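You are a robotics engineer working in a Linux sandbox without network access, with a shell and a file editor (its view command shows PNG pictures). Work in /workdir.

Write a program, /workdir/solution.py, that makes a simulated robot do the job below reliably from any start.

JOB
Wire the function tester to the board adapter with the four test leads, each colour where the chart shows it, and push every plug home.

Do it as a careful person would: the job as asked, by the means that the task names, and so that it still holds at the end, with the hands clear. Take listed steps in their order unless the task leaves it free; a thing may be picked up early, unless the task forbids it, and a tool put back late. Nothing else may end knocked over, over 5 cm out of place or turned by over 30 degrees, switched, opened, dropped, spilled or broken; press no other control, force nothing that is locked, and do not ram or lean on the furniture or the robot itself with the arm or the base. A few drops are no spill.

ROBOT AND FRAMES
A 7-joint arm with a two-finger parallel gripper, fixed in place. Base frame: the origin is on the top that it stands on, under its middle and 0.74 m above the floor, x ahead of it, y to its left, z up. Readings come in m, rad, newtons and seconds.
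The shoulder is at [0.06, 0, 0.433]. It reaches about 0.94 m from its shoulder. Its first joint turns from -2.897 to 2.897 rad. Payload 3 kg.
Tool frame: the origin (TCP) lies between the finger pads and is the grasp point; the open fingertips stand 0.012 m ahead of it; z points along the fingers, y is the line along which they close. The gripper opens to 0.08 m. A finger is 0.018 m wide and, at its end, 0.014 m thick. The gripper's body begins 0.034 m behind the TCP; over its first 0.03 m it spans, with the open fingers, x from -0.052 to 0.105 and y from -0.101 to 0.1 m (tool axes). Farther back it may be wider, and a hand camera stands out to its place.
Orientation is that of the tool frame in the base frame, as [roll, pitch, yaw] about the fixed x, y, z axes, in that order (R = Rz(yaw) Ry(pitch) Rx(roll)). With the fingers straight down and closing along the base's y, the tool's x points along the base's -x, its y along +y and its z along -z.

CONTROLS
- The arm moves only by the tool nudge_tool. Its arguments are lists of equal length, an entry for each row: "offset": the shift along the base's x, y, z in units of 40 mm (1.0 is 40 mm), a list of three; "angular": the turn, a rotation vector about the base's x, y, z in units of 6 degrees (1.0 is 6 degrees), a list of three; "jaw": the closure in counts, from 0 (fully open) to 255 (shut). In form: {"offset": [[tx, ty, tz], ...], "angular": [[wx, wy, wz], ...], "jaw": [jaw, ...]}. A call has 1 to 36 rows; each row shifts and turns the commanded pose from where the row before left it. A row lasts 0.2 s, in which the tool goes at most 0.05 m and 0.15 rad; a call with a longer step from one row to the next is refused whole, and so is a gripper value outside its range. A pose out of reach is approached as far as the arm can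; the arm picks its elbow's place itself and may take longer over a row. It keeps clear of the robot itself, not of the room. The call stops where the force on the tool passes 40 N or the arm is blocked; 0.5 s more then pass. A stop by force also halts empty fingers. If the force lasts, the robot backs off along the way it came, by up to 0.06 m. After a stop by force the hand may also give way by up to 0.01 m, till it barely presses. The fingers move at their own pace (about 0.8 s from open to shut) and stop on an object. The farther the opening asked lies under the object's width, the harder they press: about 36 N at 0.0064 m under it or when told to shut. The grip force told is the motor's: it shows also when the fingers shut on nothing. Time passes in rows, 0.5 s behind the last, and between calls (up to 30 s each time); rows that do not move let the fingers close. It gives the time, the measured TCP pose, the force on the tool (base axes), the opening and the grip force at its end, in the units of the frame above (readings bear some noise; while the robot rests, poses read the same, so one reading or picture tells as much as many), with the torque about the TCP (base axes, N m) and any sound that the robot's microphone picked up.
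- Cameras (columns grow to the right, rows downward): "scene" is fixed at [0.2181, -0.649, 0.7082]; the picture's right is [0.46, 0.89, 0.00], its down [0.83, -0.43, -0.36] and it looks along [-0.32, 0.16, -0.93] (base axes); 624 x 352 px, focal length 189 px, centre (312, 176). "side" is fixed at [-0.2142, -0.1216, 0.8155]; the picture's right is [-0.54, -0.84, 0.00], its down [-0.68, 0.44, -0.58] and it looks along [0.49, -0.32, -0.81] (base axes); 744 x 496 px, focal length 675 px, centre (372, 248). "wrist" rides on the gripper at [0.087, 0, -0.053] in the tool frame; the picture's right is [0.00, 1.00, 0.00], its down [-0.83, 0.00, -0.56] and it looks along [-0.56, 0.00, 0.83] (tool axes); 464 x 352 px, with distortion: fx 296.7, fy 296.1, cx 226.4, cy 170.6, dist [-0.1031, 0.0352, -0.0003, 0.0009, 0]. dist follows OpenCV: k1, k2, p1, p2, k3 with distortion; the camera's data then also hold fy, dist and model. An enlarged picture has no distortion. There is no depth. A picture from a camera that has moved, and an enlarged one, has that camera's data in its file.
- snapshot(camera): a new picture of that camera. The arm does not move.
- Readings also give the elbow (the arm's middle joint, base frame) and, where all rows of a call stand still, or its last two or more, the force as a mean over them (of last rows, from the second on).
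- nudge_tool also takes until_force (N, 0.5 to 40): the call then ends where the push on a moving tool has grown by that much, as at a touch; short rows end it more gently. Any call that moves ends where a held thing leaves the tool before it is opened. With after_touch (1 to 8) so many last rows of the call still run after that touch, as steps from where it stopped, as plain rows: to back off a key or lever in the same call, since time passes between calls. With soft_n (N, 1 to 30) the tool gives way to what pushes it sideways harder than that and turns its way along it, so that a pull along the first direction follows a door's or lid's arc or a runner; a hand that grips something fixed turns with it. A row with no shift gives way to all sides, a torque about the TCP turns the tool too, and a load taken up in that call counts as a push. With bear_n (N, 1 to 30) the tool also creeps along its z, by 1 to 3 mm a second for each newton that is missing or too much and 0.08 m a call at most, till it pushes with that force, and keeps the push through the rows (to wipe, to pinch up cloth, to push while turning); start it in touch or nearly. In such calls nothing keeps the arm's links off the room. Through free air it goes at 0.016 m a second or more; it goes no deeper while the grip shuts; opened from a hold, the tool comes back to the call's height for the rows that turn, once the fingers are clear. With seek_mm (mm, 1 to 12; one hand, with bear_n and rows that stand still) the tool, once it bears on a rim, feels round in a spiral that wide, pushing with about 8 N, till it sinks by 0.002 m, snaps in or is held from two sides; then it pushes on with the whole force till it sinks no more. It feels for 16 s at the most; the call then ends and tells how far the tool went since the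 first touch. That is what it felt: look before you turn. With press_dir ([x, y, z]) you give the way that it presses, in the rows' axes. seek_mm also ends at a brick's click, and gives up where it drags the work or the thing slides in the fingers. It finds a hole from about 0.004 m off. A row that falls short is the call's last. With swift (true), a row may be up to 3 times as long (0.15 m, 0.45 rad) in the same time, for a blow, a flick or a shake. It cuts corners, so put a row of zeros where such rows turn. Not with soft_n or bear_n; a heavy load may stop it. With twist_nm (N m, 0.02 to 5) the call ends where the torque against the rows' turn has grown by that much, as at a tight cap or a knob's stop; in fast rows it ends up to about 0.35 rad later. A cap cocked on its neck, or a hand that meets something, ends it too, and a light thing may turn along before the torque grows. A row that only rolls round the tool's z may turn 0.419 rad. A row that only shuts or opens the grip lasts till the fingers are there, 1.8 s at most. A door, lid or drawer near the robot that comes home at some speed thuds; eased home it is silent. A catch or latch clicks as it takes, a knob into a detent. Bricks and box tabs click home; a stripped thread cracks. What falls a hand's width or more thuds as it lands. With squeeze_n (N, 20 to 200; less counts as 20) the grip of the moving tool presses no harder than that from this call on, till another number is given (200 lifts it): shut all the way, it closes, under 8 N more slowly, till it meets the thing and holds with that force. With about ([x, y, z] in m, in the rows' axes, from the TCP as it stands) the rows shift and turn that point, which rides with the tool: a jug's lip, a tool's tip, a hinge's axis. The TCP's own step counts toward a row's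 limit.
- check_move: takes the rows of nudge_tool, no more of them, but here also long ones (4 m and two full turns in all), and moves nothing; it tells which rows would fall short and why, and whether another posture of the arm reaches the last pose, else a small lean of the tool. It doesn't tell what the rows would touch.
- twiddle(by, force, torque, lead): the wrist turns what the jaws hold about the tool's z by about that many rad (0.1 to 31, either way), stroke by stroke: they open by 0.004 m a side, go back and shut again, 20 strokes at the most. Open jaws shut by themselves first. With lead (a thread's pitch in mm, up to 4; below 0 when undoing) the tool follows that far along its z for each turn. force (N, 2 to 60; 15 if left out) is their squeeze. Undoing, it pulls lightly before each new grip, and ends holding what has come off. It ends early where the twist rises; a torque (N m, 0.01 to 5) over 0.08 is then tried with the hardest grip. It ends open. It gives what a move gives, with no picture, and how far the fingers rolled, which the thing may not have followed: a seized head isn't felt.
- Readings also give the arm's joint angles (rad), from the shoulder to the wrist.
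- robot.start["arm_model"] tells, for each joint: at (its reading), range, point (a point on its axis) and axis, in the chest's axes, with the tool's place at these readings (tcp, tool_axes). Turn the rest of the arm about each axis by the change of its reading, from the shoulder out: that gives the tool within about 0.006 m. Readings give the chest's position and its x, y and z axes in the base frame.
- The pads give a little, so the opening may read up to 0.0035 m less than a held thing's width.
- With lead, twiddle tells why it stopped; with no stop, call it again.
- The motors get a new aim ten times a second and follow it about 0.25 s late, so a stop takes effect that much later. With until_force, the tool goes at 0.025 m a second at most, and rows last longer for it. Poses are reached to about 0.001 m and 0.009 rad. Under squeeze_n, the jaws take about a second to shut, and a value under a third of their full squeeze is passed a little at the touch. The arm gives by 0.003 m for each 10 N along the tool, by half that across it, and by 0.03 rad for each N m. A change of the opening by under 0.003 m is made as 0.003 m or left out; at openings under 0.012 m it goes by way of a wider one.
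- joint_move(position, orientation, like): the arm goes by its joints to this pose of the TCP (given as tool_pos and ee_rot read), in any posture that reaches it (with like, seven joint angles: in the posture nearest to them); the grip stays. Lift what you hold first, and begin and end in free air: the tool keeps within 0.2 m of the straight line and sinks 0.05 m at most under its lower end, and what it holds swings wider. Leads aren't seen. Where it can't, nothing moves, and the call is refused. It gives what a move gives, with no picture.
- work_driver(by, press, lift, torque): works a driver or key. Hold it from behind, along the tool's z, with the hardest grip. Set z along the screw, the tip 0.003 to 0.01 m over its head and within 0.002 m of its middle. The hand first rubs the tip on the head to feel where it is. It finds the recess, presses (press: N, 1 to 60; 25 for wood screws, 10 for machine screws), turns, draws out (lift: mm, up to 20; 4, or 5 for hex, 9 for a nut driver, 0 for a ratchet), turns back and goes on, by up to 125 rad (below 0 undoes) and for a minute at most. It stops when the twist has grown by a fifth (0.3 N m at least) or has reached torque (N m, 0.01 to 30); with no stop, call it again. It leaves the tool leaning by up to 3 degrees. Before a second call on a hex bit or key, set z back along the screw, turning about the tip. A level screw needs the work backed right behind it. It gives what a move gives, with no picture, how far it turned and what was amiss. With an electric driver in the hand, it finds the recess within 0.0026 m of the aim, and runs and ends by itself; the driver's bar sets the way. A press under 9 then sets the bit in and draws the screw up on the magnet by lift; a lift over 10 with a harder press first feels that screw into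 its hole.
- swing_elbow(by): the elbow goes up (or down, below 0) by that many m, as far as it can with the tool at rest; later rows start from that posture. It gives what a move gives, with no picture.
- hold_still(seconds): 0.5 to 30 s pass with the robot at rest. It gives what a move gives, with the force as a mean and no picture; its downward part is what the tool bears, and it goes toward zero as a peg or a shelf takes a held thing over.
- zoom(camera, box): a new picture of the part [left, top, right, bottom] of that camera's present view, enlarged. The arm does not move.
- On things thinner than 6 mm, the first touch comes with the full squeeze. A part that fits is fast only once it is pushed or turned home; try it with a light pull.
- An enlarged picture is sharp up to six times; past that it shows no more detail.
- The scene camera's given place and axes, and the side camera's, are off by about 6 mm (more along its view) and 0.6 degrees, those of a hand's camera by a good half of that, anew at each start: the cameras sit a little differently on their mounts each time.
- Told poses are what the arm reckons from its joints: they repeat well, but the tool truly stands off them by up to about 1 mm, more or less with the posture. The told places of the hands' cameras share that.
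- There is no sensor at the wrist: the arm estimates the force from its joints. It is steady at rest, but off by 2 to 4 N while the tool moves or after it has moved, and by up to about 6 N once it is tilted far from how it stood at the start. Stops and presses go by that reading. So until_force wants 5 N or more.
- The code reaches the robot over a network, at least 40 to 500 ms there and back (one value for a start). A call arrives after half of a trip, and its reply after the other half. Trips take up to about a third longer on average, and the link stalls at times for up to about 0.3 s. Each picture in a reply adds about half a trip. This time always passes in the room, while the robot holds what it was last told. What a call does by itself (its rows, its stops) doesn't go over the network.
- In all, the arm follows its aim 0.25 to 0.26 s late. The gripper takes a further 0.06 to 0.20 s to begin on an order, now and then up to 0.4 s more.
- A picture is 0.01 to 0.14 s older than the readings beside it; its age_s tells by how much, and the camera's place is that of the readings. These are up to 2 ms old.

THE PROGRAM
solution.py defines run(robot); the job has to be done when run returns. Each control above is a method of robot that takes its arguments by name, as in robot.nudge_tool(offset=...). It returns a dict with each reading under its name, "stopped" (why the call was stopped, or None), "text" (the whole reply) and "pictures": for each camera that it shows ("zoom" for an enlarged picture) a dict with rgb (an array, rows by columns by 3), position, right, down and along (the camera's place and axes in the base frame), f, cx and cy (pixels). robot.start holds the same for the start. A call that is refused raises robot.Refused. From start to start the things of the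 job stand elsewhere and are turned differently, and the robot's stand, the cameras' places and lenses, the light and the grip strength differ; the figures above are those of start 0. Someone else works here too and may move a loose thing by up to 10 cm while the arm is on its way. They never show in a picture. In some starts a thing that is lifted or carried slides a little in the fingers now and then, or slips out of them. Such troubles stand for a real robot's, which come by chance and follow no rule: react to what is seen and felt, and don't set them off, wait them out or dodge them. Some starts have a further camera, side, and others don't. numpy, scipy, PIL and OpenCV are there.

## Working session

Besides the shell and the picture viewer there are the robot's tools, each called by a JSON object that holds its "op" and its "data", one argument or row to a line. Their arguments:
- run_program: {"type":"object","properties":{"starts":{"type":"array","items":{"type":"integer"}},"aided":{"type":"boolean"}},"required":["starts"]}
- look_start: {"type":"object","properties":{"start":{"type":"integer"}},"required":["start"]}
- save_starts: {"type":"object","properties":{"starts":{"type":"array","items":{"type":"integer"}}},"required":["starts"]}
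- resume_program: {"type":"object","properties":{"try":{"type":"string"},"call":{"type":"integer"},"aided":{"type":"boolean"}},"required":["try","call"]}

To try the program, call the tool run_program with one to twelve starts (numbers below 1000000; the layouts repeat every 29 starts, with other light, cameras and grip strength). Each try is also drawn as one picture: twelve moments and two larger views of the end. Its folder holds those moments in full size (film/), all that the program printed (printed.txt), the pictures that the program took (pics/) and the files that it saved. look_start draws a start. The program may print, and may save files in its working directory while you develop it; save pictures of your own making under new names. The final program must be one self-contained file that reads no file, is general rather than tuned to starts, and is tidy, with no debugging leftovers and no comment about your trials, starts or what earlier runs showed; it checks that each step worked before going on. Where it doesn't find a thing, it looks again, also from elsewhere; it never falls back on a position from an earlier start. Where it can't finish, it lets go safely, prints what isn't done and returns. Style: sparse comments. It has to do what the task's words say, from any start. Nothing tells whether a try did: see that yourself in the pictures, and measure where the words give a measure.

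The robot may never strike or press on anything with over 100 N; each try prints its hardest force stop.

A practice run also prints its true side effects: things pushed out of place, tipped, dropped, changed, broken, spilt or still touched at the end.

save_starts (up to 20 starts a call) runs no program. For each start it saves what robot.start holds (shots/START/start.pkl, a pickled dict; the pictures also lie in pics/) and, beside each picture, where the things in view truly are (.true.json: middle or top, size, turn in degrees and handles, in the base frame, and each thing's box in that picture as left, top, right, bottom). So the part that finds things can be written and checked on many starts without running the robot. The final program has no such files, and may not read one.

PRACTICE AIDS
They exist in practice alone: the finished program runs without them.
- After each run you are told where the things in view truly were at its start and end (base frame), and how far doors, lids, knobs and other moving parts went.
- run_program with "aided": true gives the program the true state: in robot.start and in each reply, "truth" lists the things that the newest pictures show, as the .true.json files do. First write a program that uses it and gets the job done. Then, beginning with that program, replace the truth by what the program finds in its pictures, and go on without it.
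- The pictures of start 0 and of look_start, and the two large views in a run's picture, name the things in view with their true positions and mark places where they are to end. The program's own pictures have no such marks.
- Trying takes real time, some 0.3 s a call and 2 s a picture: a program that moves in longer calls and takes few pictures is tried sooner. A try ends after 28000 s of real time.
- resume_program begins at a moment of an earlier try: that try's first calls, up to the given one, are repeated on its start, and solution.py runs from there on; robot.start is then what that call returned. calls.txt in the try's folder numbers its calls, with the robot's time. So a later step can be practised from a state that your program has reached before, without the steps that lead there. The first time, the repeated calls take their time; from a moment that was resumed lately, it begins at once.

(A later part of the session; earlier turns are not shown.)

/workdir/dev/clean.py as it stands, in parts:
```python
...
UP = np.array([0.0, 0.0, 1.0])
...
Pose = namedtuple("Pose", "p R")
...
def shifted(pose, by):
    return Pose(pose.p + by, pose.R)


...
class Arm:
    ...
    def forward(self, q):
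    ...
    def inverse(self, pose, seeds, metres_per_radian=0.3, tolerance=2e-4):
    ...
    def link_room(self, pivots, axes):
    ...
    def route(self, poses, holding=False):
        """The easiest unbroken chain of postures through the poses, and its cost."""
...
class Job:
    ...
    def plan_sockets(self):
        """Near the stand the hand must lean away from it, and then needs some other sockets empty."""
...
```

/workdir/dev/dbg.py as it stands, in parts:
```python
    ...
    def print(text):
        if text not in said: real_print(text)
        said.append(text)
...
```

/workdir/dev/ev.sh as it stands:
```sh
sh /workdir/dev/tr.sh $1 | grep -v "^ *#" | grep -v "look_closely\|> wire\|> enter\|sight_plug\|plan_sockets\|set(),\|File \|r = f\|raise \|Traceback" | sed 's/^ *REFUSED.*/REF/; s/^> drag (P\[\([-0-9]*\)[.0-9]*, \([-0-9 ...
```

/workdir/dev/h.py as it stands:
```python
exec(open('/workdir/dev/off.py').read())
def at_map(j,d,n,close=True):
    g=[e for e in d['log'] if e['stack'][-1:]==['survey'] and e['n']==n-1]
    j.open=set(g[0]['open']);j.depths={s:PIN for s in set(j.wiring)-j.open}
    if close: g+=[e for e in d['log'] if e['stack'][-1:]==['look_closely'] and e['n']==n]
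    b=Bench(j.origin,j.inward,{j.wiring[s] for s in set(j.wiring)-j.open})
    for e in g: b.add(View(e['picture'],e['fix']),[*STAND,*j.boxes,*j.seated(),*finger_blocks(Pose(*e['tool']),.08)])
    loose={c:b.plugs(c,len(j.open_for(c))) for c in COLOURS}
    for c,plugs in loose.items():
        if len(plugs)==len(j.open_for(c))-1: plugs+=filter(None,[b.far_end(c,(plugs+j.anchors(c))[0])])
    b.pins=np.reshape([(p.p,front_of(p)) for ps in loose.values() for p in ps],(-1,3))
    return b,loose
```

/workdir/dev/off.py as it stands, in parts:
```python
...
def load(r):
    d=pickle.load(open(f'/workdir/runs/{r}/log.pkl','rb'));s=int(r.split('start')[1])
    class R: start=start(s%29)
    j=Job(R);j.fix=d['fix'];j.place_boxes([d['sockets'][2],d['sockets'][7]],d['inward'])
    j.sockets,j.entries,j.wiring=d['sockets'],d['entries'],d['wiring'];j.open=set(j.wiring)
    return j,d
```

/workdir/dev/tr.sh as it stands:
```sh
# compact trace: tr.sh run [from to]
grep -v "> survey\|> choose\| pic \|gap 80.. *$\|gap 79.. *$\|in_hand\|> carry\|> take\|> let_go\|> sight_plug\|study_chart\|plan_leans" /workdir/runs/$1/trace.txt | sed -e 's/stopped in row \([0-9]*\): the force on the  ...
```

{"op": "run_program", "data": {
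  "starts": [149,150,151,152,153,154,155,158,160,161,162,163]
}}

```text
start 149: the program ran to its end; ended at 882 s after 527 calls; force stops 0; side effects: none; picture: runs/035_start149/film.png
truly, at the start (base frame, m): red test lead middle [0.213, -0.578, 0.003]; red test plug middle [0.2, -0.423, 0.007], turned -12.0 degrees; red test plug middle [0.298, -0.463, 0.007], turned -16.0 degrees; black test lead middle [0.023, -0.329, 0.003]; black test plug middle [0.08, -0.19, 0.007], turned -44.0 degrees; black test plug middle [0.16, -0.266, 0.007], turned -44.0 degrees; yellow test lead middle [0.276, -0.658, 0.004]; yellow test plug middle [0.343, -0.523, 0.007], turned -46.0 degrees; yellow test plug middle [0.409, -0.598, 0.007], turned -45.0 degrees; blue test lead middle [0.232, -0.428, 0.003]; blue test plug middle [0.275, -0.284, 0.007], turned -38.0 degrees; blue test plug middle [0.362, -0.352, 0.007], turned -38.0 degrees; wiring chart middle [0.544, -0.17, 0.133], turned -44.0 degrees
truly, at the end (base frame, m): red test lead middle [0.261, -0.379, 0.017]; red test plug middle [0.222, -0.181, 0.036], turned -45.0 degrees; red test plug middle [0.442, -0.4, 0.036], turned -45.0 degrees; black test lead middle [0.295, -0.4, 0.023]; black test plug middle [0.498, -0.456, 0.036], turned -45.0 degrees; black test plug middle [0.251, -0.209, 0.036], turned -45.0 degrees; yellow test lead middle [0.279, -0.427, 0.015]; yellow test plug middle [0.307, -0.266, 0.036], turned -45.0 degrees; yellow test plug middle [0.413, -0.372, 0.036], turned -45.0 degrees; blue test lead middle [0.34, -0.471, 0.013]; blue test plug middle [0.336, -0.294, 0.036], turned -45.0 degrees; blue test plug middle [0.526, -0.485, 0.036], turned -45.0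 degrees; wiring chart middle [0.544, -0.17, 0.133], turned -44.0 degrees
Trying again: no way was found for the plug.
Done: all plugs are home.
END open set() time 881.6 calls 527 setbacks 3 drags 1

start 150: the program ran to its end; ended at 1132 s after 631 calls; force stops 0; side effects: none; picture: runs/035_start150/film.png
truly, at the start (base frame, m): red test lead middle [0.124, -0.488, 0.003]; red test plug middle [0.228, -0.379, 0.007], turned -65.0 degrees; red test plug middle [0.274, -0.479, 0.007], turned -65.0 degrees; black test lead middle [0.057, -0.334, 0.003]; black test plug middle [0.079, -0.185, 0.007], turned -30.0 degrees; black test plug middle [0.175, -0.24, 0.007], turned -30.0 degrees; yellow test lead middle [0.251, -0.572, 0.003]; yellow test plug middle [0.37, -0.466, 0.007], turned -83.0 degrees; yellow test plug middle [0.384, -0.575, 0.007], turned -83.0 degrees; blue test lead middle [0.183, -0.394, 0.003]; blue test plug middle [0.224, -0.249, 0.007], turned -37.0 degrees; blue test plug middle [0.312, -0.316, 0.007], turned -37.0 degrees
truly, at the end (base frame, m): red test lead middle [0.249, -0.372, 0.016]; red test plug middle [0.222, -0.181, 0.036], turned -45.0 degrees; red test plug middle [0.442, -0.4, 0.036], turned -45.0 degrees; black test lead middle [0.302, -0.41, 0.017]; black test plug middle [0.251, -0.209, 0.036], turned -45.0 degrees; black test plug middle [0.498, -0.456, 0.036], turned -45.0 degrees; yellow test lead middle [0.304, -0.436, 0.013]; yellow test plug middle [0.307, -0.266, 0.036], turned -45.0 degrees; yellow test plug middle [0.413, -0.372, 0.036], turned -45.0 degrees; blue test lead middle [0.357, -0.482, 0.015]; blue test plug middle [0.336, -0.294, 0.036], turned -45.0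 degrees; blue test plug middle [0.526, -0.485, 0.036], turned -45.0 degrees; wiring chart middle [0.506, -0.137, 0.133], turned -46.0 degrees
Done: all plugs are home.
END open set() time 1131.0 calls 631 setbacks 1 drags 7

start 151: the program ran to its end; ended at 787 s after 537 calls; force stops 0; side effects: none; picture: runs/035_start151/film.png
truly, at the start (base frame, m): red test lead middle [0.635, -0.232, 0.004]; red test plug middle [0.52, -0.135, 0.007], turned 28.0 degrees; red test plug middle [0.617, -0.083, 0.007], turned 28.0 degrees; black test lead middle [0.253, -0.193, 0.003]; black test plug middle [0.171, -0.068, 0.007], turned 12.0 degrees; black test plug middle [0.278, -0.045, 0.007], turned 12.0 degrees; yellow test lead middle [0.702, -0.27, 0.002]; yellow test plug middle [0.603, -0.158, 0.007], turned 20.0 degrees; yellow test plug middle [0.706, -0.12, 0.007], turned 20.0 degrees; blue test lead middle [0.521, -0.167, 0.004]; blue test plug middle [0.416, -0.06, 0.007], turned 24.0 degrees; blue test plug middle [0.516, -0.016, 0.007], turned 24.0 degrees; wiring chart middle [0.491, 0.262, 0.133], turned 0.0 degrees
truly, at the end (base frame, m): red test lead middle [0.453, -0.083, 0.015]; red test plug middle [0.285, 0.029, 0.036], turned 0.0 degrees; red test plug middle [0.595, 0.029, 0.036], turned 0.0 degrees; black test lead middle [0.492, -0.073, 0.022]; black test plug middle [0.675, 0.029, 0.036], turned 0.0 degrees; black test plug middle [0.325, 0.029, 0.036], turned 0.0 degrees; yellow test lead middle [0.5, -0.104, 0.015]; yellow test plug middle [0.405, 0.029, 0.036], turned 0.0 degrees; yellow test plug middle [0.555, 0.029, 0.036], turned 0.0 degrees; blue test lead middle [0.582, -0.095, 0.016];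 blue test plug middle [0.445, 0.029, 0.036], turned 0.0 degrees; blue test plug middle [0.715, 0.029, 0.036], turned 0.0 degrees; wiring chart middle [0.491, 0.262, 0.133], turned 0.0 degrees
Done: all plugs are home.
END open set() time 786.7 calls 537 setbacks 1 drags 4

start 152: the program ran to its end; ended at 890 s after 487 calls; force stops 0; side effects: none; picture: runs/035_start152/film.png
truly, at the start (base frame, m): red test lead middle [0.195, -0.558, 0.004]; red test plug middle [0.217, -0.41, 0.007], turned -28.0 degrees; red test plug middle [0.313, -0.464, 0.007], turned -30.0 degrees; black test lead middle [0.054, -0.392, 0.003]; black test plug middle [0.064, -0.242, 0.007], turned -25.0 degrees; black test plug middle [0.163, -0.288, 0.007], turned -25.0 degrees; yellow test lead middle [0.358, -0.701, 0.003]; yellow test plug middle [0.419, -0.564, 0.007], turned -45.0 degrees; yellow test plug middle [0.496, -0.642, 0.007], turned -45.0 degrees; blue test lead middle [0.206, -0.486, 0.003]; blue test plug middle [0.225, -0.337, 0.007], turned -29.0 degrees; blue test plug middle [0.322, -0.39, 0.007], turned -29.0 degrees
truly, at the end (base frame, m): red test lead middle [0.253, -0.375, 0.015]; red test plug middle [0.222, -0.181, 0.036], turned -45.0 degrees; red test plug middle [0.442, -0.4, 0.036], turned -45.0 degrees; black test lead middle [0.305, -0.411, 0.018]; black test plug middle [0.251, -0.209, 0.036], turned -45.0 degrees; black test plug middle [0.498, -0.457, 0.036], turned -45.0 degrees; yellow test lead middle [0.269, -0.42, 0.015]; yellow test plug middle [0.307, -0.265, 0.036], turned -45.0 degrees; yellow test plug middle [0.413, -0.372, 0.036], turned -45.0 degrees; blue test lead middle [0.329, -0.441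, 0.016]; blue test plug middle [0.335, -0.294, 0.036], turned -45.0 degrees; blue test plug middle [0.526, -0.485, 0.036], turned -45.0 degrees; wiring chart middle [0.538, -0.155, 0.133], turned -45.0 degrees
Done: all plugs are home.
END open set() time 889.3 calls 487 setbacks 1 drags 2

start 153: the program ran to its end; ended at 1115 s after 630 calls; force stops 0; side effects: none; picture: runs/035_start153/film.png
truly, at the start (base frame, m): red test lead middle [0.244, -0.332, 0.003]; red test plug middle [0.104, -0.387, 0.007], turned 90.0 degrees; red test plug middle [0.104, -0.277, 0.007], turned 90.0 degrees; black test lead middle [0.292, -0.681, 0.003]; black test plug middle [0.145, -0.711, 0.007], turned 80.0 degrees; black test plug middle [0.164, -0.603, 0.007], turned 80.0 degrees; yellow test lead middle [0.355, -0.159, 0.003]; yellow test plug middle [0.211, -0.202, 0.007], turned 85.0 degrees; yellow test plug middle [0.22, -0.093, 0.007], turned 85.0 degrees; blue test lead middle [0.248, -0.488, 0.003]; blue test plug middle [0.104, -0.533, 0.007], turned 86.0 degrees; blue test plug middle [0.113, -0.423, 0.007], turned 86.0 degrees; wiring chart middle [-0.164, -0.398, 0.133], turned 92.0 degrees
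truly, at the end (base frame, m): red test lead middle [0.186, -0.463, 0.017]; red test plug middle [0.071, -0.615, 0.036], turned 91.0 degrees; red test plug middle [0.071, -0.305, 0.036], turned 91.0 degrees; black test lead middle [0.174, -0.402, 0.022]; black test plug middle [0.071, -0.225, 0.036], turned 90.0 degrees; black test plug middle [0.071, -0.575, 0.036], turned 91.0 degrees; yellow test lead middle [0.206, -0.422, 0.013]; yellow test plug middle [0.071, -0.495, 0.036], turned 91.0 degrees; yellow test plug middle [0.071, -0.345, 0.036], turned 90.0 degrees; blue test lead middle [0.195, -0.319, 0.016]; blue test plug middle [0.071, -0.455, 0.036], turned 90.0 degrees; blue test plug middle [0.071, -0.185, 0.036], turned 90.0 degrees; wiring chart middle [-0.164, -0.398, 0.133], turned 92.0 degrees
Trying again: the fingers did not get round the plug.
Trying again: the plug was not reached.
Done: all plugs are home.
END open set() time 1114.5 calls 630 setbacks 3 drags 5

start 154: the program ran to its end; ended at 669 s after 470 calls; force stops 0; side effects: none; picture: runs/035_start154/film.png
truly, at the start (base frame, m): red test lead middle [0.26, -0.293, 0.003]; red test plug middle [0.142, -0.384, 0.007], turned 107.0 degrees; red test plug middle [0.109, -0.279, 0.007], turned 105.0 degrees; black test lead middle [0.258, -0.685, 0.003]; black test plug middle [0.131, -0.765, 0.007], turned 101.0 degrees; black test plug middle [0.11, -0.657, 0.007], turned 101.0 degrees; yellow test lead middle [0.301, -0.249, 0.004]; yellow test plug middle [0.167, -0.319, 0.007], turned 95.0 degrees; yellow test plug middle [0.157, -0.209, 0.007], turned 96.0 degrees; blue test lead middle [0.29, -0.463, 0.003]; blue test plug middle [0.184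, -0.569, 0.007], turned 114.0 degrees; blue test plug middle [0.14, -0.468, 0.007], turned 114.0 degrees
truly, at the end (base frame, m): red test lead middle [0.175, -0.435, 0.017]; red test plug middle [0.07, -0.615, 0.036], turned 90.0 degrees; red test plug middle [0.07, -0.305, 0.036], turned 90.0 degrees; black test lead middle [0.177, -0.398, 0.024]; black test plug middle [0.07, -0.575, 0.036], turned 90.0 degrees; black test plug middle [0.07, -0.225, 0.036], turned 90.0 degrees; yellow test lead middle [0.206, -0.434, 0.017]; yellow test plug middle [0.07, -0.495, 0.036], turned 90.0 degrees; yellow test plug middle [0.07, -0.345, 0.036], turned 90.0 degrees; blue test lead middle [0.172, -0.35, 0.023]; blue test plug middle [0.071, -0.185, 0.036], turned 89.0 degrees; blue test plug middle [0.07, -0.455, 0.036], turned 90.0 degrees; wiring chart middle [-0.166, -0.402, 0.133], turned 90.0 degrees
Done: all plugs are home.
END open set() time 669.2 calls 470 setbacks 1 drags 1

start 155: the program ran to its end; ended at 1070 s after 582 calls; force stops 0; side effects: none; picture: runs/035_start155/film.png
truly, at the start (base frame, m): red test lead middle [0.151, -0.521, 0.003]; red test plug middle [0.237, -0.397, 0.007], turned -57.0 degrees; red test plug middle [0.297, -0.49, 0.007], turned -60.0 degrees; black test lead middle [0.087, -0.307, 0.003]; black test plug middle [0.107, -0.157, 0.007], turned -29.0 degrees; black test plug middle [0.203, -0.21, 0.007], turned -29.0 degrees; yellow test lead middle [0.325, -0.657, 0.003]; yellow test plug middle [0.428, -0.548, 0.007], turned -64.0 degrees; yellow test plug middle [0.475, -0.647, 0.007], turned -64.0 degrees; blue test lead middle [0.21, -0.497, 0.004]; blue test plug middle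 [0.22, -0.347, 0.007], turned -25.0 degrees; blue test plug middle [0.319, -0.394, 0.007], turned -25.0 degrees; wiring chart middle [0.576, -0.194, 0.133], turned -46.0 degrees
truly, at the end (base frame, m): red test lead middle [0.267, -0.381, 0.017]; red test plug middle [0.222, -0.181, 0.036], turned -45.0 degrees; red test plug middle [0.442, -0.4, 0.036], turned -45.0 degrees; black test lead middle [0.297, -0.404, 0.017]; black test plug middle [0.251, -0.209, 0.036], turned -45.0 degrees; black test plug middle [0.498, -0.456, 0.036], turned -45.0 degrees; yellow test lead middle [0.261, -0.412, 0.015]; yellow test plug middle [0.307, -0.265, 0.036], turned -45.0 degrees; yellow test plug middle [0.413, -0.372, 0.036], turned -45.0 degrees; blue test lead middle [0.346, -0.478, 0.013]; blue test plug middle [0.335, -0.294, 0.036], turned -45.0 degrees; blue test plug middle [0.526, -0.485, 0.036], turned -45.0 degrees; wiring chart middle [0.576, -0.194, 0.133], turned -46.0 degrees
Done: all plugs are home.
END open set() time 1068.7 calls 582 setbacks 1 drags 5

start 158: the program ran to its end; ended at 706 s after 492 calls; force stops 0; side effects: none; picture: runs/035_start158/film.png
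truly, at the start (base frame, m): red test lead middle [0.259, -0.523, 0.003]; red test plug middle [0.33, -0.39, 0.007], turned -50.0 degrees; red test plug middle [0.402, -0.474, 0.007], turned -50.0 degrees; black test lead middle [0.046, -0.413, 0.003]; black test plug middle [0.136, -0.292, 0.007], turned -58.0 degrees; black test plug middle [0.193, -0.386, 0.007], turned -58.0 degrees; yellow test lead middle [0.371, -0.656, 0.003]; yellow test plug middle [0.469, -0.542, 0.007], turned -62.0 degrees; yellow test plug middle [0.521, -0.64, 0.007], turned -62.0 degrees; blue test lead middle [0.065, -0.334, 0.004]; blue test plug middle [0.148, -0.21, 0.007], turned -55.0 degrees; blue test plug middle [0.211, -0.3, 0.007], turned -55.0 degrees
truly, at the end (base frame, m): red test lead middle [0.266, -0.379, 0.016]; red test plug middle [0.222, -0.181, 0.036], turned -45.0 degrees; red test plug middle [0.442, -0.4, 0.036], turned -45.0 degrees; black test lead middle [0.297, -0.404, 0.018]; black test plug middle [0.251, -0.209, 0.036], turned -45.0 degrees; black test plug middle [0.498, -0.456, 0.036], turned -45.0 degrees; yellow test lead middle [0.263, -0.413, 0.014]; yellow test plug middle [0.307, -0.266, 0.036], turned -45.0 degrees; yellow test plug middle [0.413, -0.372, 0.036], turned -45.0 degrees; blue test lead middle [0.338, -0.471, 0.014]; blue test plug middle [0.336, -0.294, 0.036], turned -45.0 degrees; blue test plug middle [0.526, -0.485, 0.036], turned -45.0 degrees; wiring chart middle [0.553, -0.176, 0.133], turned -45.0 degrees
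Done: all plugs are home.
END open set() time 705.7 calls 492 setbacks 1 drags 2

start 160: the program ran to its end; ended at 760 s after 524 calls; force stops 0; side effects: none; picture: runs/035_start160/film.png
truly, at the start (base frame, m): red test lead middle [0.32, -0.58, 0.003]; red test plug middle [0.32, -0.444, 0.007], turned -10.0 degrees; red test plug middle [0.429, -0.463, 0.007], turned -10.0 degrees; black test lead middle [0.117, -0.404, 0.004]; black test plug middle [0.149, -0.257, 0.007], turned -33.0 degrees; black test plug middle [0.241, -0.318, 0.007], turned -33.0 degrees; yellow test lead middle [0.367, -0.697, 0.003]; yellow test plug middle [0.414, -0.554, 0.007], turned -39.0 degrees; yellow test plug middle [0.499, -0.624, 0.007], turned -39.0 degrees; blue test lead middle [0.178, -0.429, 0.003]; blue test plug middle [0.206, -0.281, 0.007], turned -32.0 degrees; blue test plug middle [0.299, -0.34, 0.007], turned -32.0 degrees
truly, at the end (base frame, m): red test lead middle [0.261, -0.379, 0.016]; red test plug middle [0.222, -0.181, 0.036], turned -45.0 degrees; red test plug middle [0.441, -0.4, 0.036], turned -45.0 degrees; black test lead middle [0.294, -0.402, 0.021]; black test plug middle [0.251, -0.209, 0.036], turned -45.0 degrees; black test plug middle [0.498, -0.456, 0.036], turned -45.0 degrees; yellow test lead middle [0.275, -0.425, 0.015]; yellow test plug middle [0.307, -0.265, 0.036], turned -45.0 degrees; yellow test plug middle [0.413, -0.372, 0.036], turned -45.0 degrees; blue test lead middle [0.338, -0.47, 0.014]; blue test plug middle [0.335, -0.294, 0.036], turned -45.0 degrees; blue test plug middle [0.526, -0.485, 0.036], turned -45.0 degrees; wiring chart middle [0.532, -0.152, 0.133], turned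 -44.0 degrees
Done: all plugs are home.
END open set() time 759.4 calls 524 setbacks 1 drags 3

start 161: the program ran to its end; ended at 721 s after 488 calls; force stops 0; side effects: none; picture: runs/035_start161/film.png
truly, at the start (base frame, m): red test lead middle [0.287, -0.397, 0.004]; red test plug middle [0.162, -0.481, 0.007], turned 104.0 degrees; red test plug middle [0.138, -0.373, 0.007], turned 101.0 degrees; black test lead middle [0.281, -0.698, 0.003]; black test plug middle [0.143, -0.759, 0.007], turned 93.0 degrees; black test plug middle [0.138, -0.649, 0.007], turned 93.0 degrees; yellow test lead middle [0.258, -0.331, 0.003]; yellow test plug middle [0.108, -0.317, 0.007], turned 65.0 degrees; yellow test plug middle [0.158, -0.219, 0.007], turned 66.0 degrees; blue test lead middle [0.333, -0.47, 0.004]; blue test plug middle [0.18, -0.529, 0.007], turned 93.0 degrees; blue test plug middle [0.207, -0.413, 0.007], turned 94.0 degrees
truly, at the end (base frame, m): red test lead middle [0.186, -0.461, 0.014]; red test plug middle [0.07, -0.615, 0.036], turned 90.0 degrees; red test plug middle [0.07, -0.305, 0.036], turned 90.0 degrees; black test lead middle [0.168, -0.404, 0.022]; black test plug middle [0.07, -0.225, 0.036], turned 90.0 degrees; black test plug middle [0.07, -0.575, 0.036], turned 90.0 degrees; yellow test lead middle [0.202, -0.399, 0.017]; yellow test plug middle [0.07, -0.495, 0.036], turned 90.0 degrees; yellow test plug middle [0.071, -0.345, 0.036], turned 90.0 degrees; blue test lead middle [0.191, -0.336, 0.014]; blue test plug middle [0.07, -0.455, 0.036], turned 90.0 degrees; blue test plug middle [0.07, -0.185, 0.036], turned 90.0 degrees; wiring chart middle [-0.172, -0.4, 0.133], turned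 90.0 degrees
Done: all plugs are home.
END open set() time 721.1 calls 488 setbacks 1 drags 2

start 162: the program ran to its end; ended at 1063 s after 598 calls; force stops 0; side effects: none; picture: runs/035_start162/film.png
truly, at the start (base frame, m): red test lead middle [0.284, -0.237, 0.003]; red test plug middle [0.178, -0.339, 0.007], turned 108.0 degrees; red test plug middle [0.131, -0.239, 0.007], turned 112.0 degrees; black test lead middle [0.195, -0.7, 0.003]; black test plug middle [0.086, -0.803, 0.007], turned 112.0 degrees; black test plug middle [0.045, -0.701, 0.007], turned 112.0 degrees; yellow test lead middle [0.356, -0.184, 0.004]; yellow test plug middle [0.215, -0.185, 0.009], turned 65.0 degrees; yellow test plug middle [0.24, -0.077, 0.007], turned 64.0 degrees; blue test lead middle [0.272, -0.544, 0.003]; blue test plug middle [0.128, -0.587, 0.007], turned 85.0 degrees; blue test plug middle [0.137, -0.477, 0.007], turned 85.0 degrees
truly, at the end (base frame, m): red test lead middle [0.187, -0.457, 0.016]; red test plug middle [0.071, -0.615, 0.036], turned 91.0 degrees; red test plug middle [0.071, -0.305, 0.036], turned 90.0 degrees; black test lead middle [0.17, -0.401, 0.026]; black test plug middle [0.071, -0.225, 0.036], turned 90.0 degrees; black test plug middle [0.071, -0.575, 0.036], turned 91.0 degrees; yellow test lead middle [0.201, -0.386, 0.021]; yellow test plug middle [0.071, -0.495, 0.036], turned 91.0 degrees; yellow test plug middle [0.071, -0.345, 0.036], turned 91.0 degrees; blue test lead middle [0.182, -0.342, 0.02]; blue test plug middle [0.071, -0.185, 0.036], turned 89.0 degrees; blue test plug middle [0.071, -0.455, 0.036], turned 91.0 degrees; wiring chart middle [-0.162, -0.379, 0.133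], turned 90.0 degrees
Done: all plugs are home.
END open set() time 1062.5 calls 598 setbacks 1 drags 4

start 163: the program ran to its end; ended at 717 s after 499 calls; force stops 0; side effects: none; picture: runs/035_start163/film.png
truly, at the start (base frame, m): red test lead middle [0.169, -0.475, 0.005]; red test plug middle [0.247, -0.347, 0.007], turned -50.0 degrees; red test plug middle [0.304, -0.423, 0.007], turned -48.0 degrees; black test lead middle [0.016, -0.333, 0.003]; black test plug middle [0.077, -0.196, 0.007], turned -45.0 degrees; black test plug middle [0.154, -0.274, 0.007], turned -45.0 degrees; yellow test lead middle [0.21, -0.623, 0.001]; yellow test plug middle [0.332, -0.536, 0.007], turned -76.0 degrees; yellow test plug middle [0.359, -0.642, 0.007], turned -76.0 degrees; blue test lead middle [0.225, -0.441, 0.003]; blue test plug middle [0.316, -0.322, 0.007], turned -61.0 degrees; blue test plug middle [0.374, -0.418, 0.007], turned -53.0 degrees; wiring chart middle [0.56, -0.188, 0.133], turned -46.0 degrees
truly, at the end (base frame, m): red test lead middle [0.265, -0.38, 0.015]; red test plug middle [0.222, -0.181, 0.036], turned -45.0 degrees; red test plug middle [0.442, -0.4, 0.036], turned -45.0 degrees; black test lead middle [0.297, -0.403, 0.017]; black test plug middle [0.251, -0.209, 0.036], turned -45.0 degrees; black test plug middle [0.498, -0.456, 0.036], turned -45.0 degrees; yellow test lead middle [0.28, -0.403, 0.016]; yellow test plug middle [0.413, -0.372, 0.036], turned -45.0 degrees; yellow test plug middle [0.307, -0.266, 0.036], turned -45.0 degrees; blue test lead middle [0.349, -0.478, 0.012]; blue test plug middle [0.335, -0.294, 0.036], turned -45.0 degrees; blue test plug middle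 [0.526, -0.485, 0.036], turned -45.0 degrees; wiring chart middle [0.56, -0.188, 0.133], turned -46.0 degrees
Trying again: the fingers did not get round the plug.
Done: all plugs are home.
END open set() time 717.2 calls 499 setbacks 2 drags 1
```

```bash
cd /workdir/dev; for s in 149 153 163; do echo "== $s"; sh ev.sh 035_start$s | sed 's/depths.*//' | paste -sd'|' | cut -c1-2200; done; cat off.py; cd ../runs;  for s in 153 163; do grep -B9 "did not get round" 035_start$s/trace.txt | cut -c1-200; done; grep -B6 "was not reached" 035_start153/trace.txt | cut -c1-200; grep -h "> connect" -A14 035_start149/trace.txt | grep -B14 "no way" | grep "connect\|no way"
```

```text
== 149
| 1 con1 182,-245 0 | 2 con0 204,-393 0 h22.6 0.024,0,0,0 | 3 con6 344,-460 0 h20.3 0.024,0,-0.03,0 | 4 con4 296,-260 0 | 5 con3 363,-506 0 | 6 con5 436,-598 0 | 7 con9 382,-329 0 | 8 con8 103,-168 0.2 ! no way was found for the plug | 9 con8 97,-161 0 ! no way was found for the plug | 10 drag 57,-229 by -0.099,-0.099 0 | 11 con8 -75,-248 0 
== 153
REF | 1 con9 81,-419 0.2 ! the fingers did not get round the plug | 2 drag 150,-388 by 0.019,0.046 0 CLEARING x | 3 con4 73,-529 0 | 4 con3 181,-199 0 | 5 drag 170,-346 by 0.071,0.071 0 CLEARING x | 6 con5 214,-102 0 REF+ ! the plug was not reached | 7 con5 214,-102 0 REF+ | 8 con9 81,-424 0 | 9 con1 132,-596 0 | 10 drag 294,-305 by 0.054,0.129 0 | 11 drag 288,-202 by 0.053,-0.053 0 | 12 drag 369,-229 by 0.0,0.1 0 | 13 con0 290,-223 0 h20.3 0.024,0,0.04,0 | 14 con6 168,-228 0 h22.6 0.018,0,-0.03,2.5 | 15 con8 112,-704 0 
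== 163
| 1 drag 334,-446 by 0.054,-0.129 0 CLEARING x | 2 con6 324,-400 0 | 3 con8 177,-252 0 | 4 con1 128,-277 0 | 5 con5 372,-602 0 h22.6 0.024,0,0,0 | 6 con3 390,-644 0 | 7 con9 465,-575 0 | 8 con0 253,-315 0 h22.6 0.018,0,0.04,2.5 ! the fingers did not get round the plug | 9 con0 253,-315 0 h22.6 0.018,0,0.04,2.5 | 10 con4 324,-280 0 
import sys,pickle,time,json;sys.path.insert(0,'/workdir/dev')
from u import mont,start
for f in('p1_base','p2_arm','p3_view','p4_leads'): exec(open(f'/workdir/dev/{f}.py').read())
exec(open('/workdir/dev/p5_job.py').read()+open('/workdir/dev/p6_wire.py').read())
np.set_printoptions(precision=3,suppress=True,linewidth=200)
def load(r):
    d=pickle.load(open(f'/workdir/runs/{r}/log.pkl','rb'));s=int(r.split('start')[1])
    class R: start=start(s%29)
    j=Job(R);j.fix=d['fix'];j.place_boxes([d['sockets'][2],d['sockets'][7]],d['inward'])
    j.sockets,j.entries,j.wiring=d['sockets'],d['entries'],d['wiring'];j.open=set(j.wiring)
    return j,d
  < look_closely P[81.9, -419.3, 6.5]
> connect (9,(P[81.9, -419.3, 6.5],0.2,P[-32.5, 0.0, 20.3],0.024,0,0,0),[-0.595, 0.645, -0.597, 2.525, 0.367, 0.177, 1.552])
  > take 
       #56 t104 nudge  [  64.3 -424.   159.7] F [-0.2 -1.7  0.6] gap 30.1  
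    > sight_plug (blue,P[81.9, -419.3, 6.5],(0.004,0.004,0,0,0,0.1),0.07)
         pic 16
      < sight_plug (P[83.7, -420.3, 6.5],0.9504)
       #62 t113 nudge  [ 120.8 -422.7   41.6] F [-0.2 -1.2  0.5] gap 30.1  
       #63 t115 nudge {'until_force': 8} [ 120.6 -422.6   27.7] F [-0.7 -1.1  3. ] gap 30.1 stopped in row 6: the force on the tool changed by as much as was aske 
       ! the fingers did not get round the plug [-0.745  0.817 -0.424  2.426  0.438  0.068  1.518]
  < look_closely P[335.1, -302.4, 6.5]
> connect (0,(P[253.1, -315.8, 6.5],0,P[-31.7, 0.0, 22.6],0.018,0,0.04,2.5),[-0.795, 0.49, -0.259, 2.464, 0.654, 0.532, -3.056])
  > take 
       #323 t462 nudge  [ 347.2 -286.1  159.7] F [ 2.2 -2.6  1.3] gap 17.4  
    > sight_plug (red,P[253.1, -315.8, 6.5],(0.004,0.004,0,0,0,0.1),0.07)
         pic 61
      < sight_plug (P[251.8, -317.9, 6.5],0.9532)
       #328 t468 nudge  [ 245.  -354.1   43.6] F [ 0.2 -1.6 -1.5] gap 17.4  
       #329 t471 nudge {'until_force': 8} [ 246.  -353.5   21.6] F [0.3 0.9 2.9] gap 17.4 stopped in row 7: the force on the tool changed by as much as was aske 
       ! the fingers did not get round the plug [-0.93   0.705 -0.11   2.358  0.733  0.405 -3.135]
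> connect (5,(P[214.1, -102.8, 6.5],0,P[-32.5, 0.0, 20.3],0.024,0,0,0),[-2.104, 0.658, 0.806, 2.876, -1.369, 0.503, -1.838])
  > take 
       #207 t365 nudge  [ 222.4 -207.1  151. ] F [ 0.1 -2.2  0.3] gap 24.1  
   REFUSED joint_move it found no way there; nothing moved [-1.473 -0.12   0.445  2.915 -0.049  0.82  -0.55 ] [-2.415  0.376  1.271  3.008 -1.065  0.392 -1.974]
   REFUSED joint_move it found no way there; nothing moved [-1.669 -0.066  0.604  2.896 -0.347  0.827 -1.073] [-2.094  0.153  0.993  2.952 -0.701  0.608 -1.525]
   REFUSED joint_move it found no way there; nothing moved [-1.883  0.096  0.794  2.944 -0.604  0.644 -1.457] [-2.117  0.199  1.004  2.963 -0.778  0.566 -1.614]
       ! the plug was not reached [-1.883  0.096  0.794  2.944 -0.604  0.644 -1.457]
> connect (8,(P[103.6, -168.7, 6.5],0.2,P[-32.5, 0.0, 20.3],0.024,0,0,0),[-1.397, 0.614, -0.467, 2.699, -2.018, -0.399, -0.815])
       ! no way was found for the plug [-1.375  0.653 -0.482  2.691 -1.953 -0.405 -0.909]
> connect (8,(P[97.2, -161.0, 6.5],0,P[-32.5, 0.0, 20.3],0.024,0,0,0),[-1.482, 0.598, -0.355, 2.658, -2.203, -0.35, -0.663])
       ! no way was found for the plug [-1.511  0.627 -0.344  2.656 -2.135 -0.333 -0.738]
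```

```bash
cd /workdir/dev; cat > t54.py <<'EOF'
exec(open('/workdir/dev/h.py').read())
import glob,os
cases=[]
for r in sorted(glob.glob('/workdir/runs/03[345]_start*')):
    name=os.path.basename(r);L=open(r+'/trace.txt').read().split('\n')
    for i,l in enumerate(L):
        m=re.match(r'> connect \((\d),.*,(\[[^]]*\])\)$',l)
        if m:
            q=np.array(json.loads(m[2]))
            if abs(q[4])>1.2 or q[5]<0.1: cases.append((name,int(m[1]),q,any('no way' in x for x in L[i:i+14])))
print(len(cases),sum(c[3] for c in cases))
jobs={};res=Counter()
for name,s,q,bad in cases:
    if name not in jobs:
        j,d=load(name);j.plan_sockets();jobs[name]=j
    j=jobs[name];a=j.arm;t=a.forward(q)[0];above=Pose(t.p[0],t.R[0]);pick=shifted(above,-.075*UP);up=shifted(above,-.01*UP)
    home=a.zero.copy();out=[]
    for mode in ('old','new'):
        a.q=home;post=None
        for lw in (False,False,True):
            way=j.way(up,j.show_poses[s],lw)
            ch=way and a.route(([above,pick,pick,shifted(pick,.008*UP),up] if mode=='old' else [pick,above])+way)[0]
            if ch: post=ch[0 if mode=='old' else 1];break
        if post is None: out.append('none');res[mode,'none']+=1;continue
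        qp=a.inverse(pick,post)
        if len(qp):
            _,pv,ax=a.forward(qp);room=a.link_room(pv,ax)[0];slack=np.minimum(qp-a.low,a.high-qp).min()
        else: room=slack=-1
        a.q=post;ok=None
        for lw2 in (False,False,False,False,True,True):
            way=j.way(up,j.show_poses[s],lw2)
            if way and a.route(way,holding=True)[0]: ok=lw2;break
        res[mode,lw,ok]+=1;res[mode,'tight']+=bool(room<.005 or slack<.03)
        out.append(f'{mode} lw{lw:d} ok{ok} room{room:.3f} slack{slack:.2f} q56 {post[4]:.2f} {post[5]:.2f}')
    if bad or 'None' in str(out) or 'none' in str(out) or 'True' in str(out): print(name,s,bad,out)
print(res)
EOF
export OMP_NUM_THREADS=1; time python t54.py
```

```text
42 8
034_start144 8 True ['old lw0 okFalse room0.033 slack0.32 q56 -1.48 0.38', 'new lw0 okFalse room0.038 slack0.35 q56 -1.35 0.21']
034_start144 8 True ['old lw0 okNone room0.051 slack0.40 q56 -2.14 -0.32', 'new lw0 okFalse room0.031 slack0.23 q56 -1.54 0.50']
034_start157 9 True ['old lw0 okFalse room0.079 slack0.23 q56 1.68 0.65', 'new lw0 okFalse room0.085 slack0.16 q56 1.63 0.51']
035_start149 8 True ['old lw0 okFalse room0.039 slack0.00 q56 1.11 0.12', 'new lw0 okFalse room-1.000 slack-1.00 q56 1.20 0.16']
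035_start149 8 True ['old lw0 okNone room0.081 slack0.44 q56 -2.36 -0.32', 'new lw0 okFalse room-1.000 slack-1.00 q56 1.15 0.16']
035_start153 5 True ['old lw0 okFalse room0.054 slack0.35 q56 -1.42 0.58', 'new lw0 okFalse room0.056 slack0.36 q56 -1.24 0.36']
035_start154 5 True ['old lw0 okFalse room0.091 slack0.40 q56 -1.18 0.43', 'new lw0 okFalse room0.089 slack0.39 q56 -1.08 0.35']
035_start155 8 True ['old lw0 okFalse room0.081 slack0.25 q56 0.96 0.17', 'new lw0 okFalse room0.061 slack0.34 q56 -0.84 0.13']
Counter({('new', False, False): 42, ('old', False, False): 40, ('new', 'tight'): 2, ('old', False, None): 2, ('old', 'tight'): 1})
real	1m11.115s
user	1m7.495s
sys	0m0.824s
```

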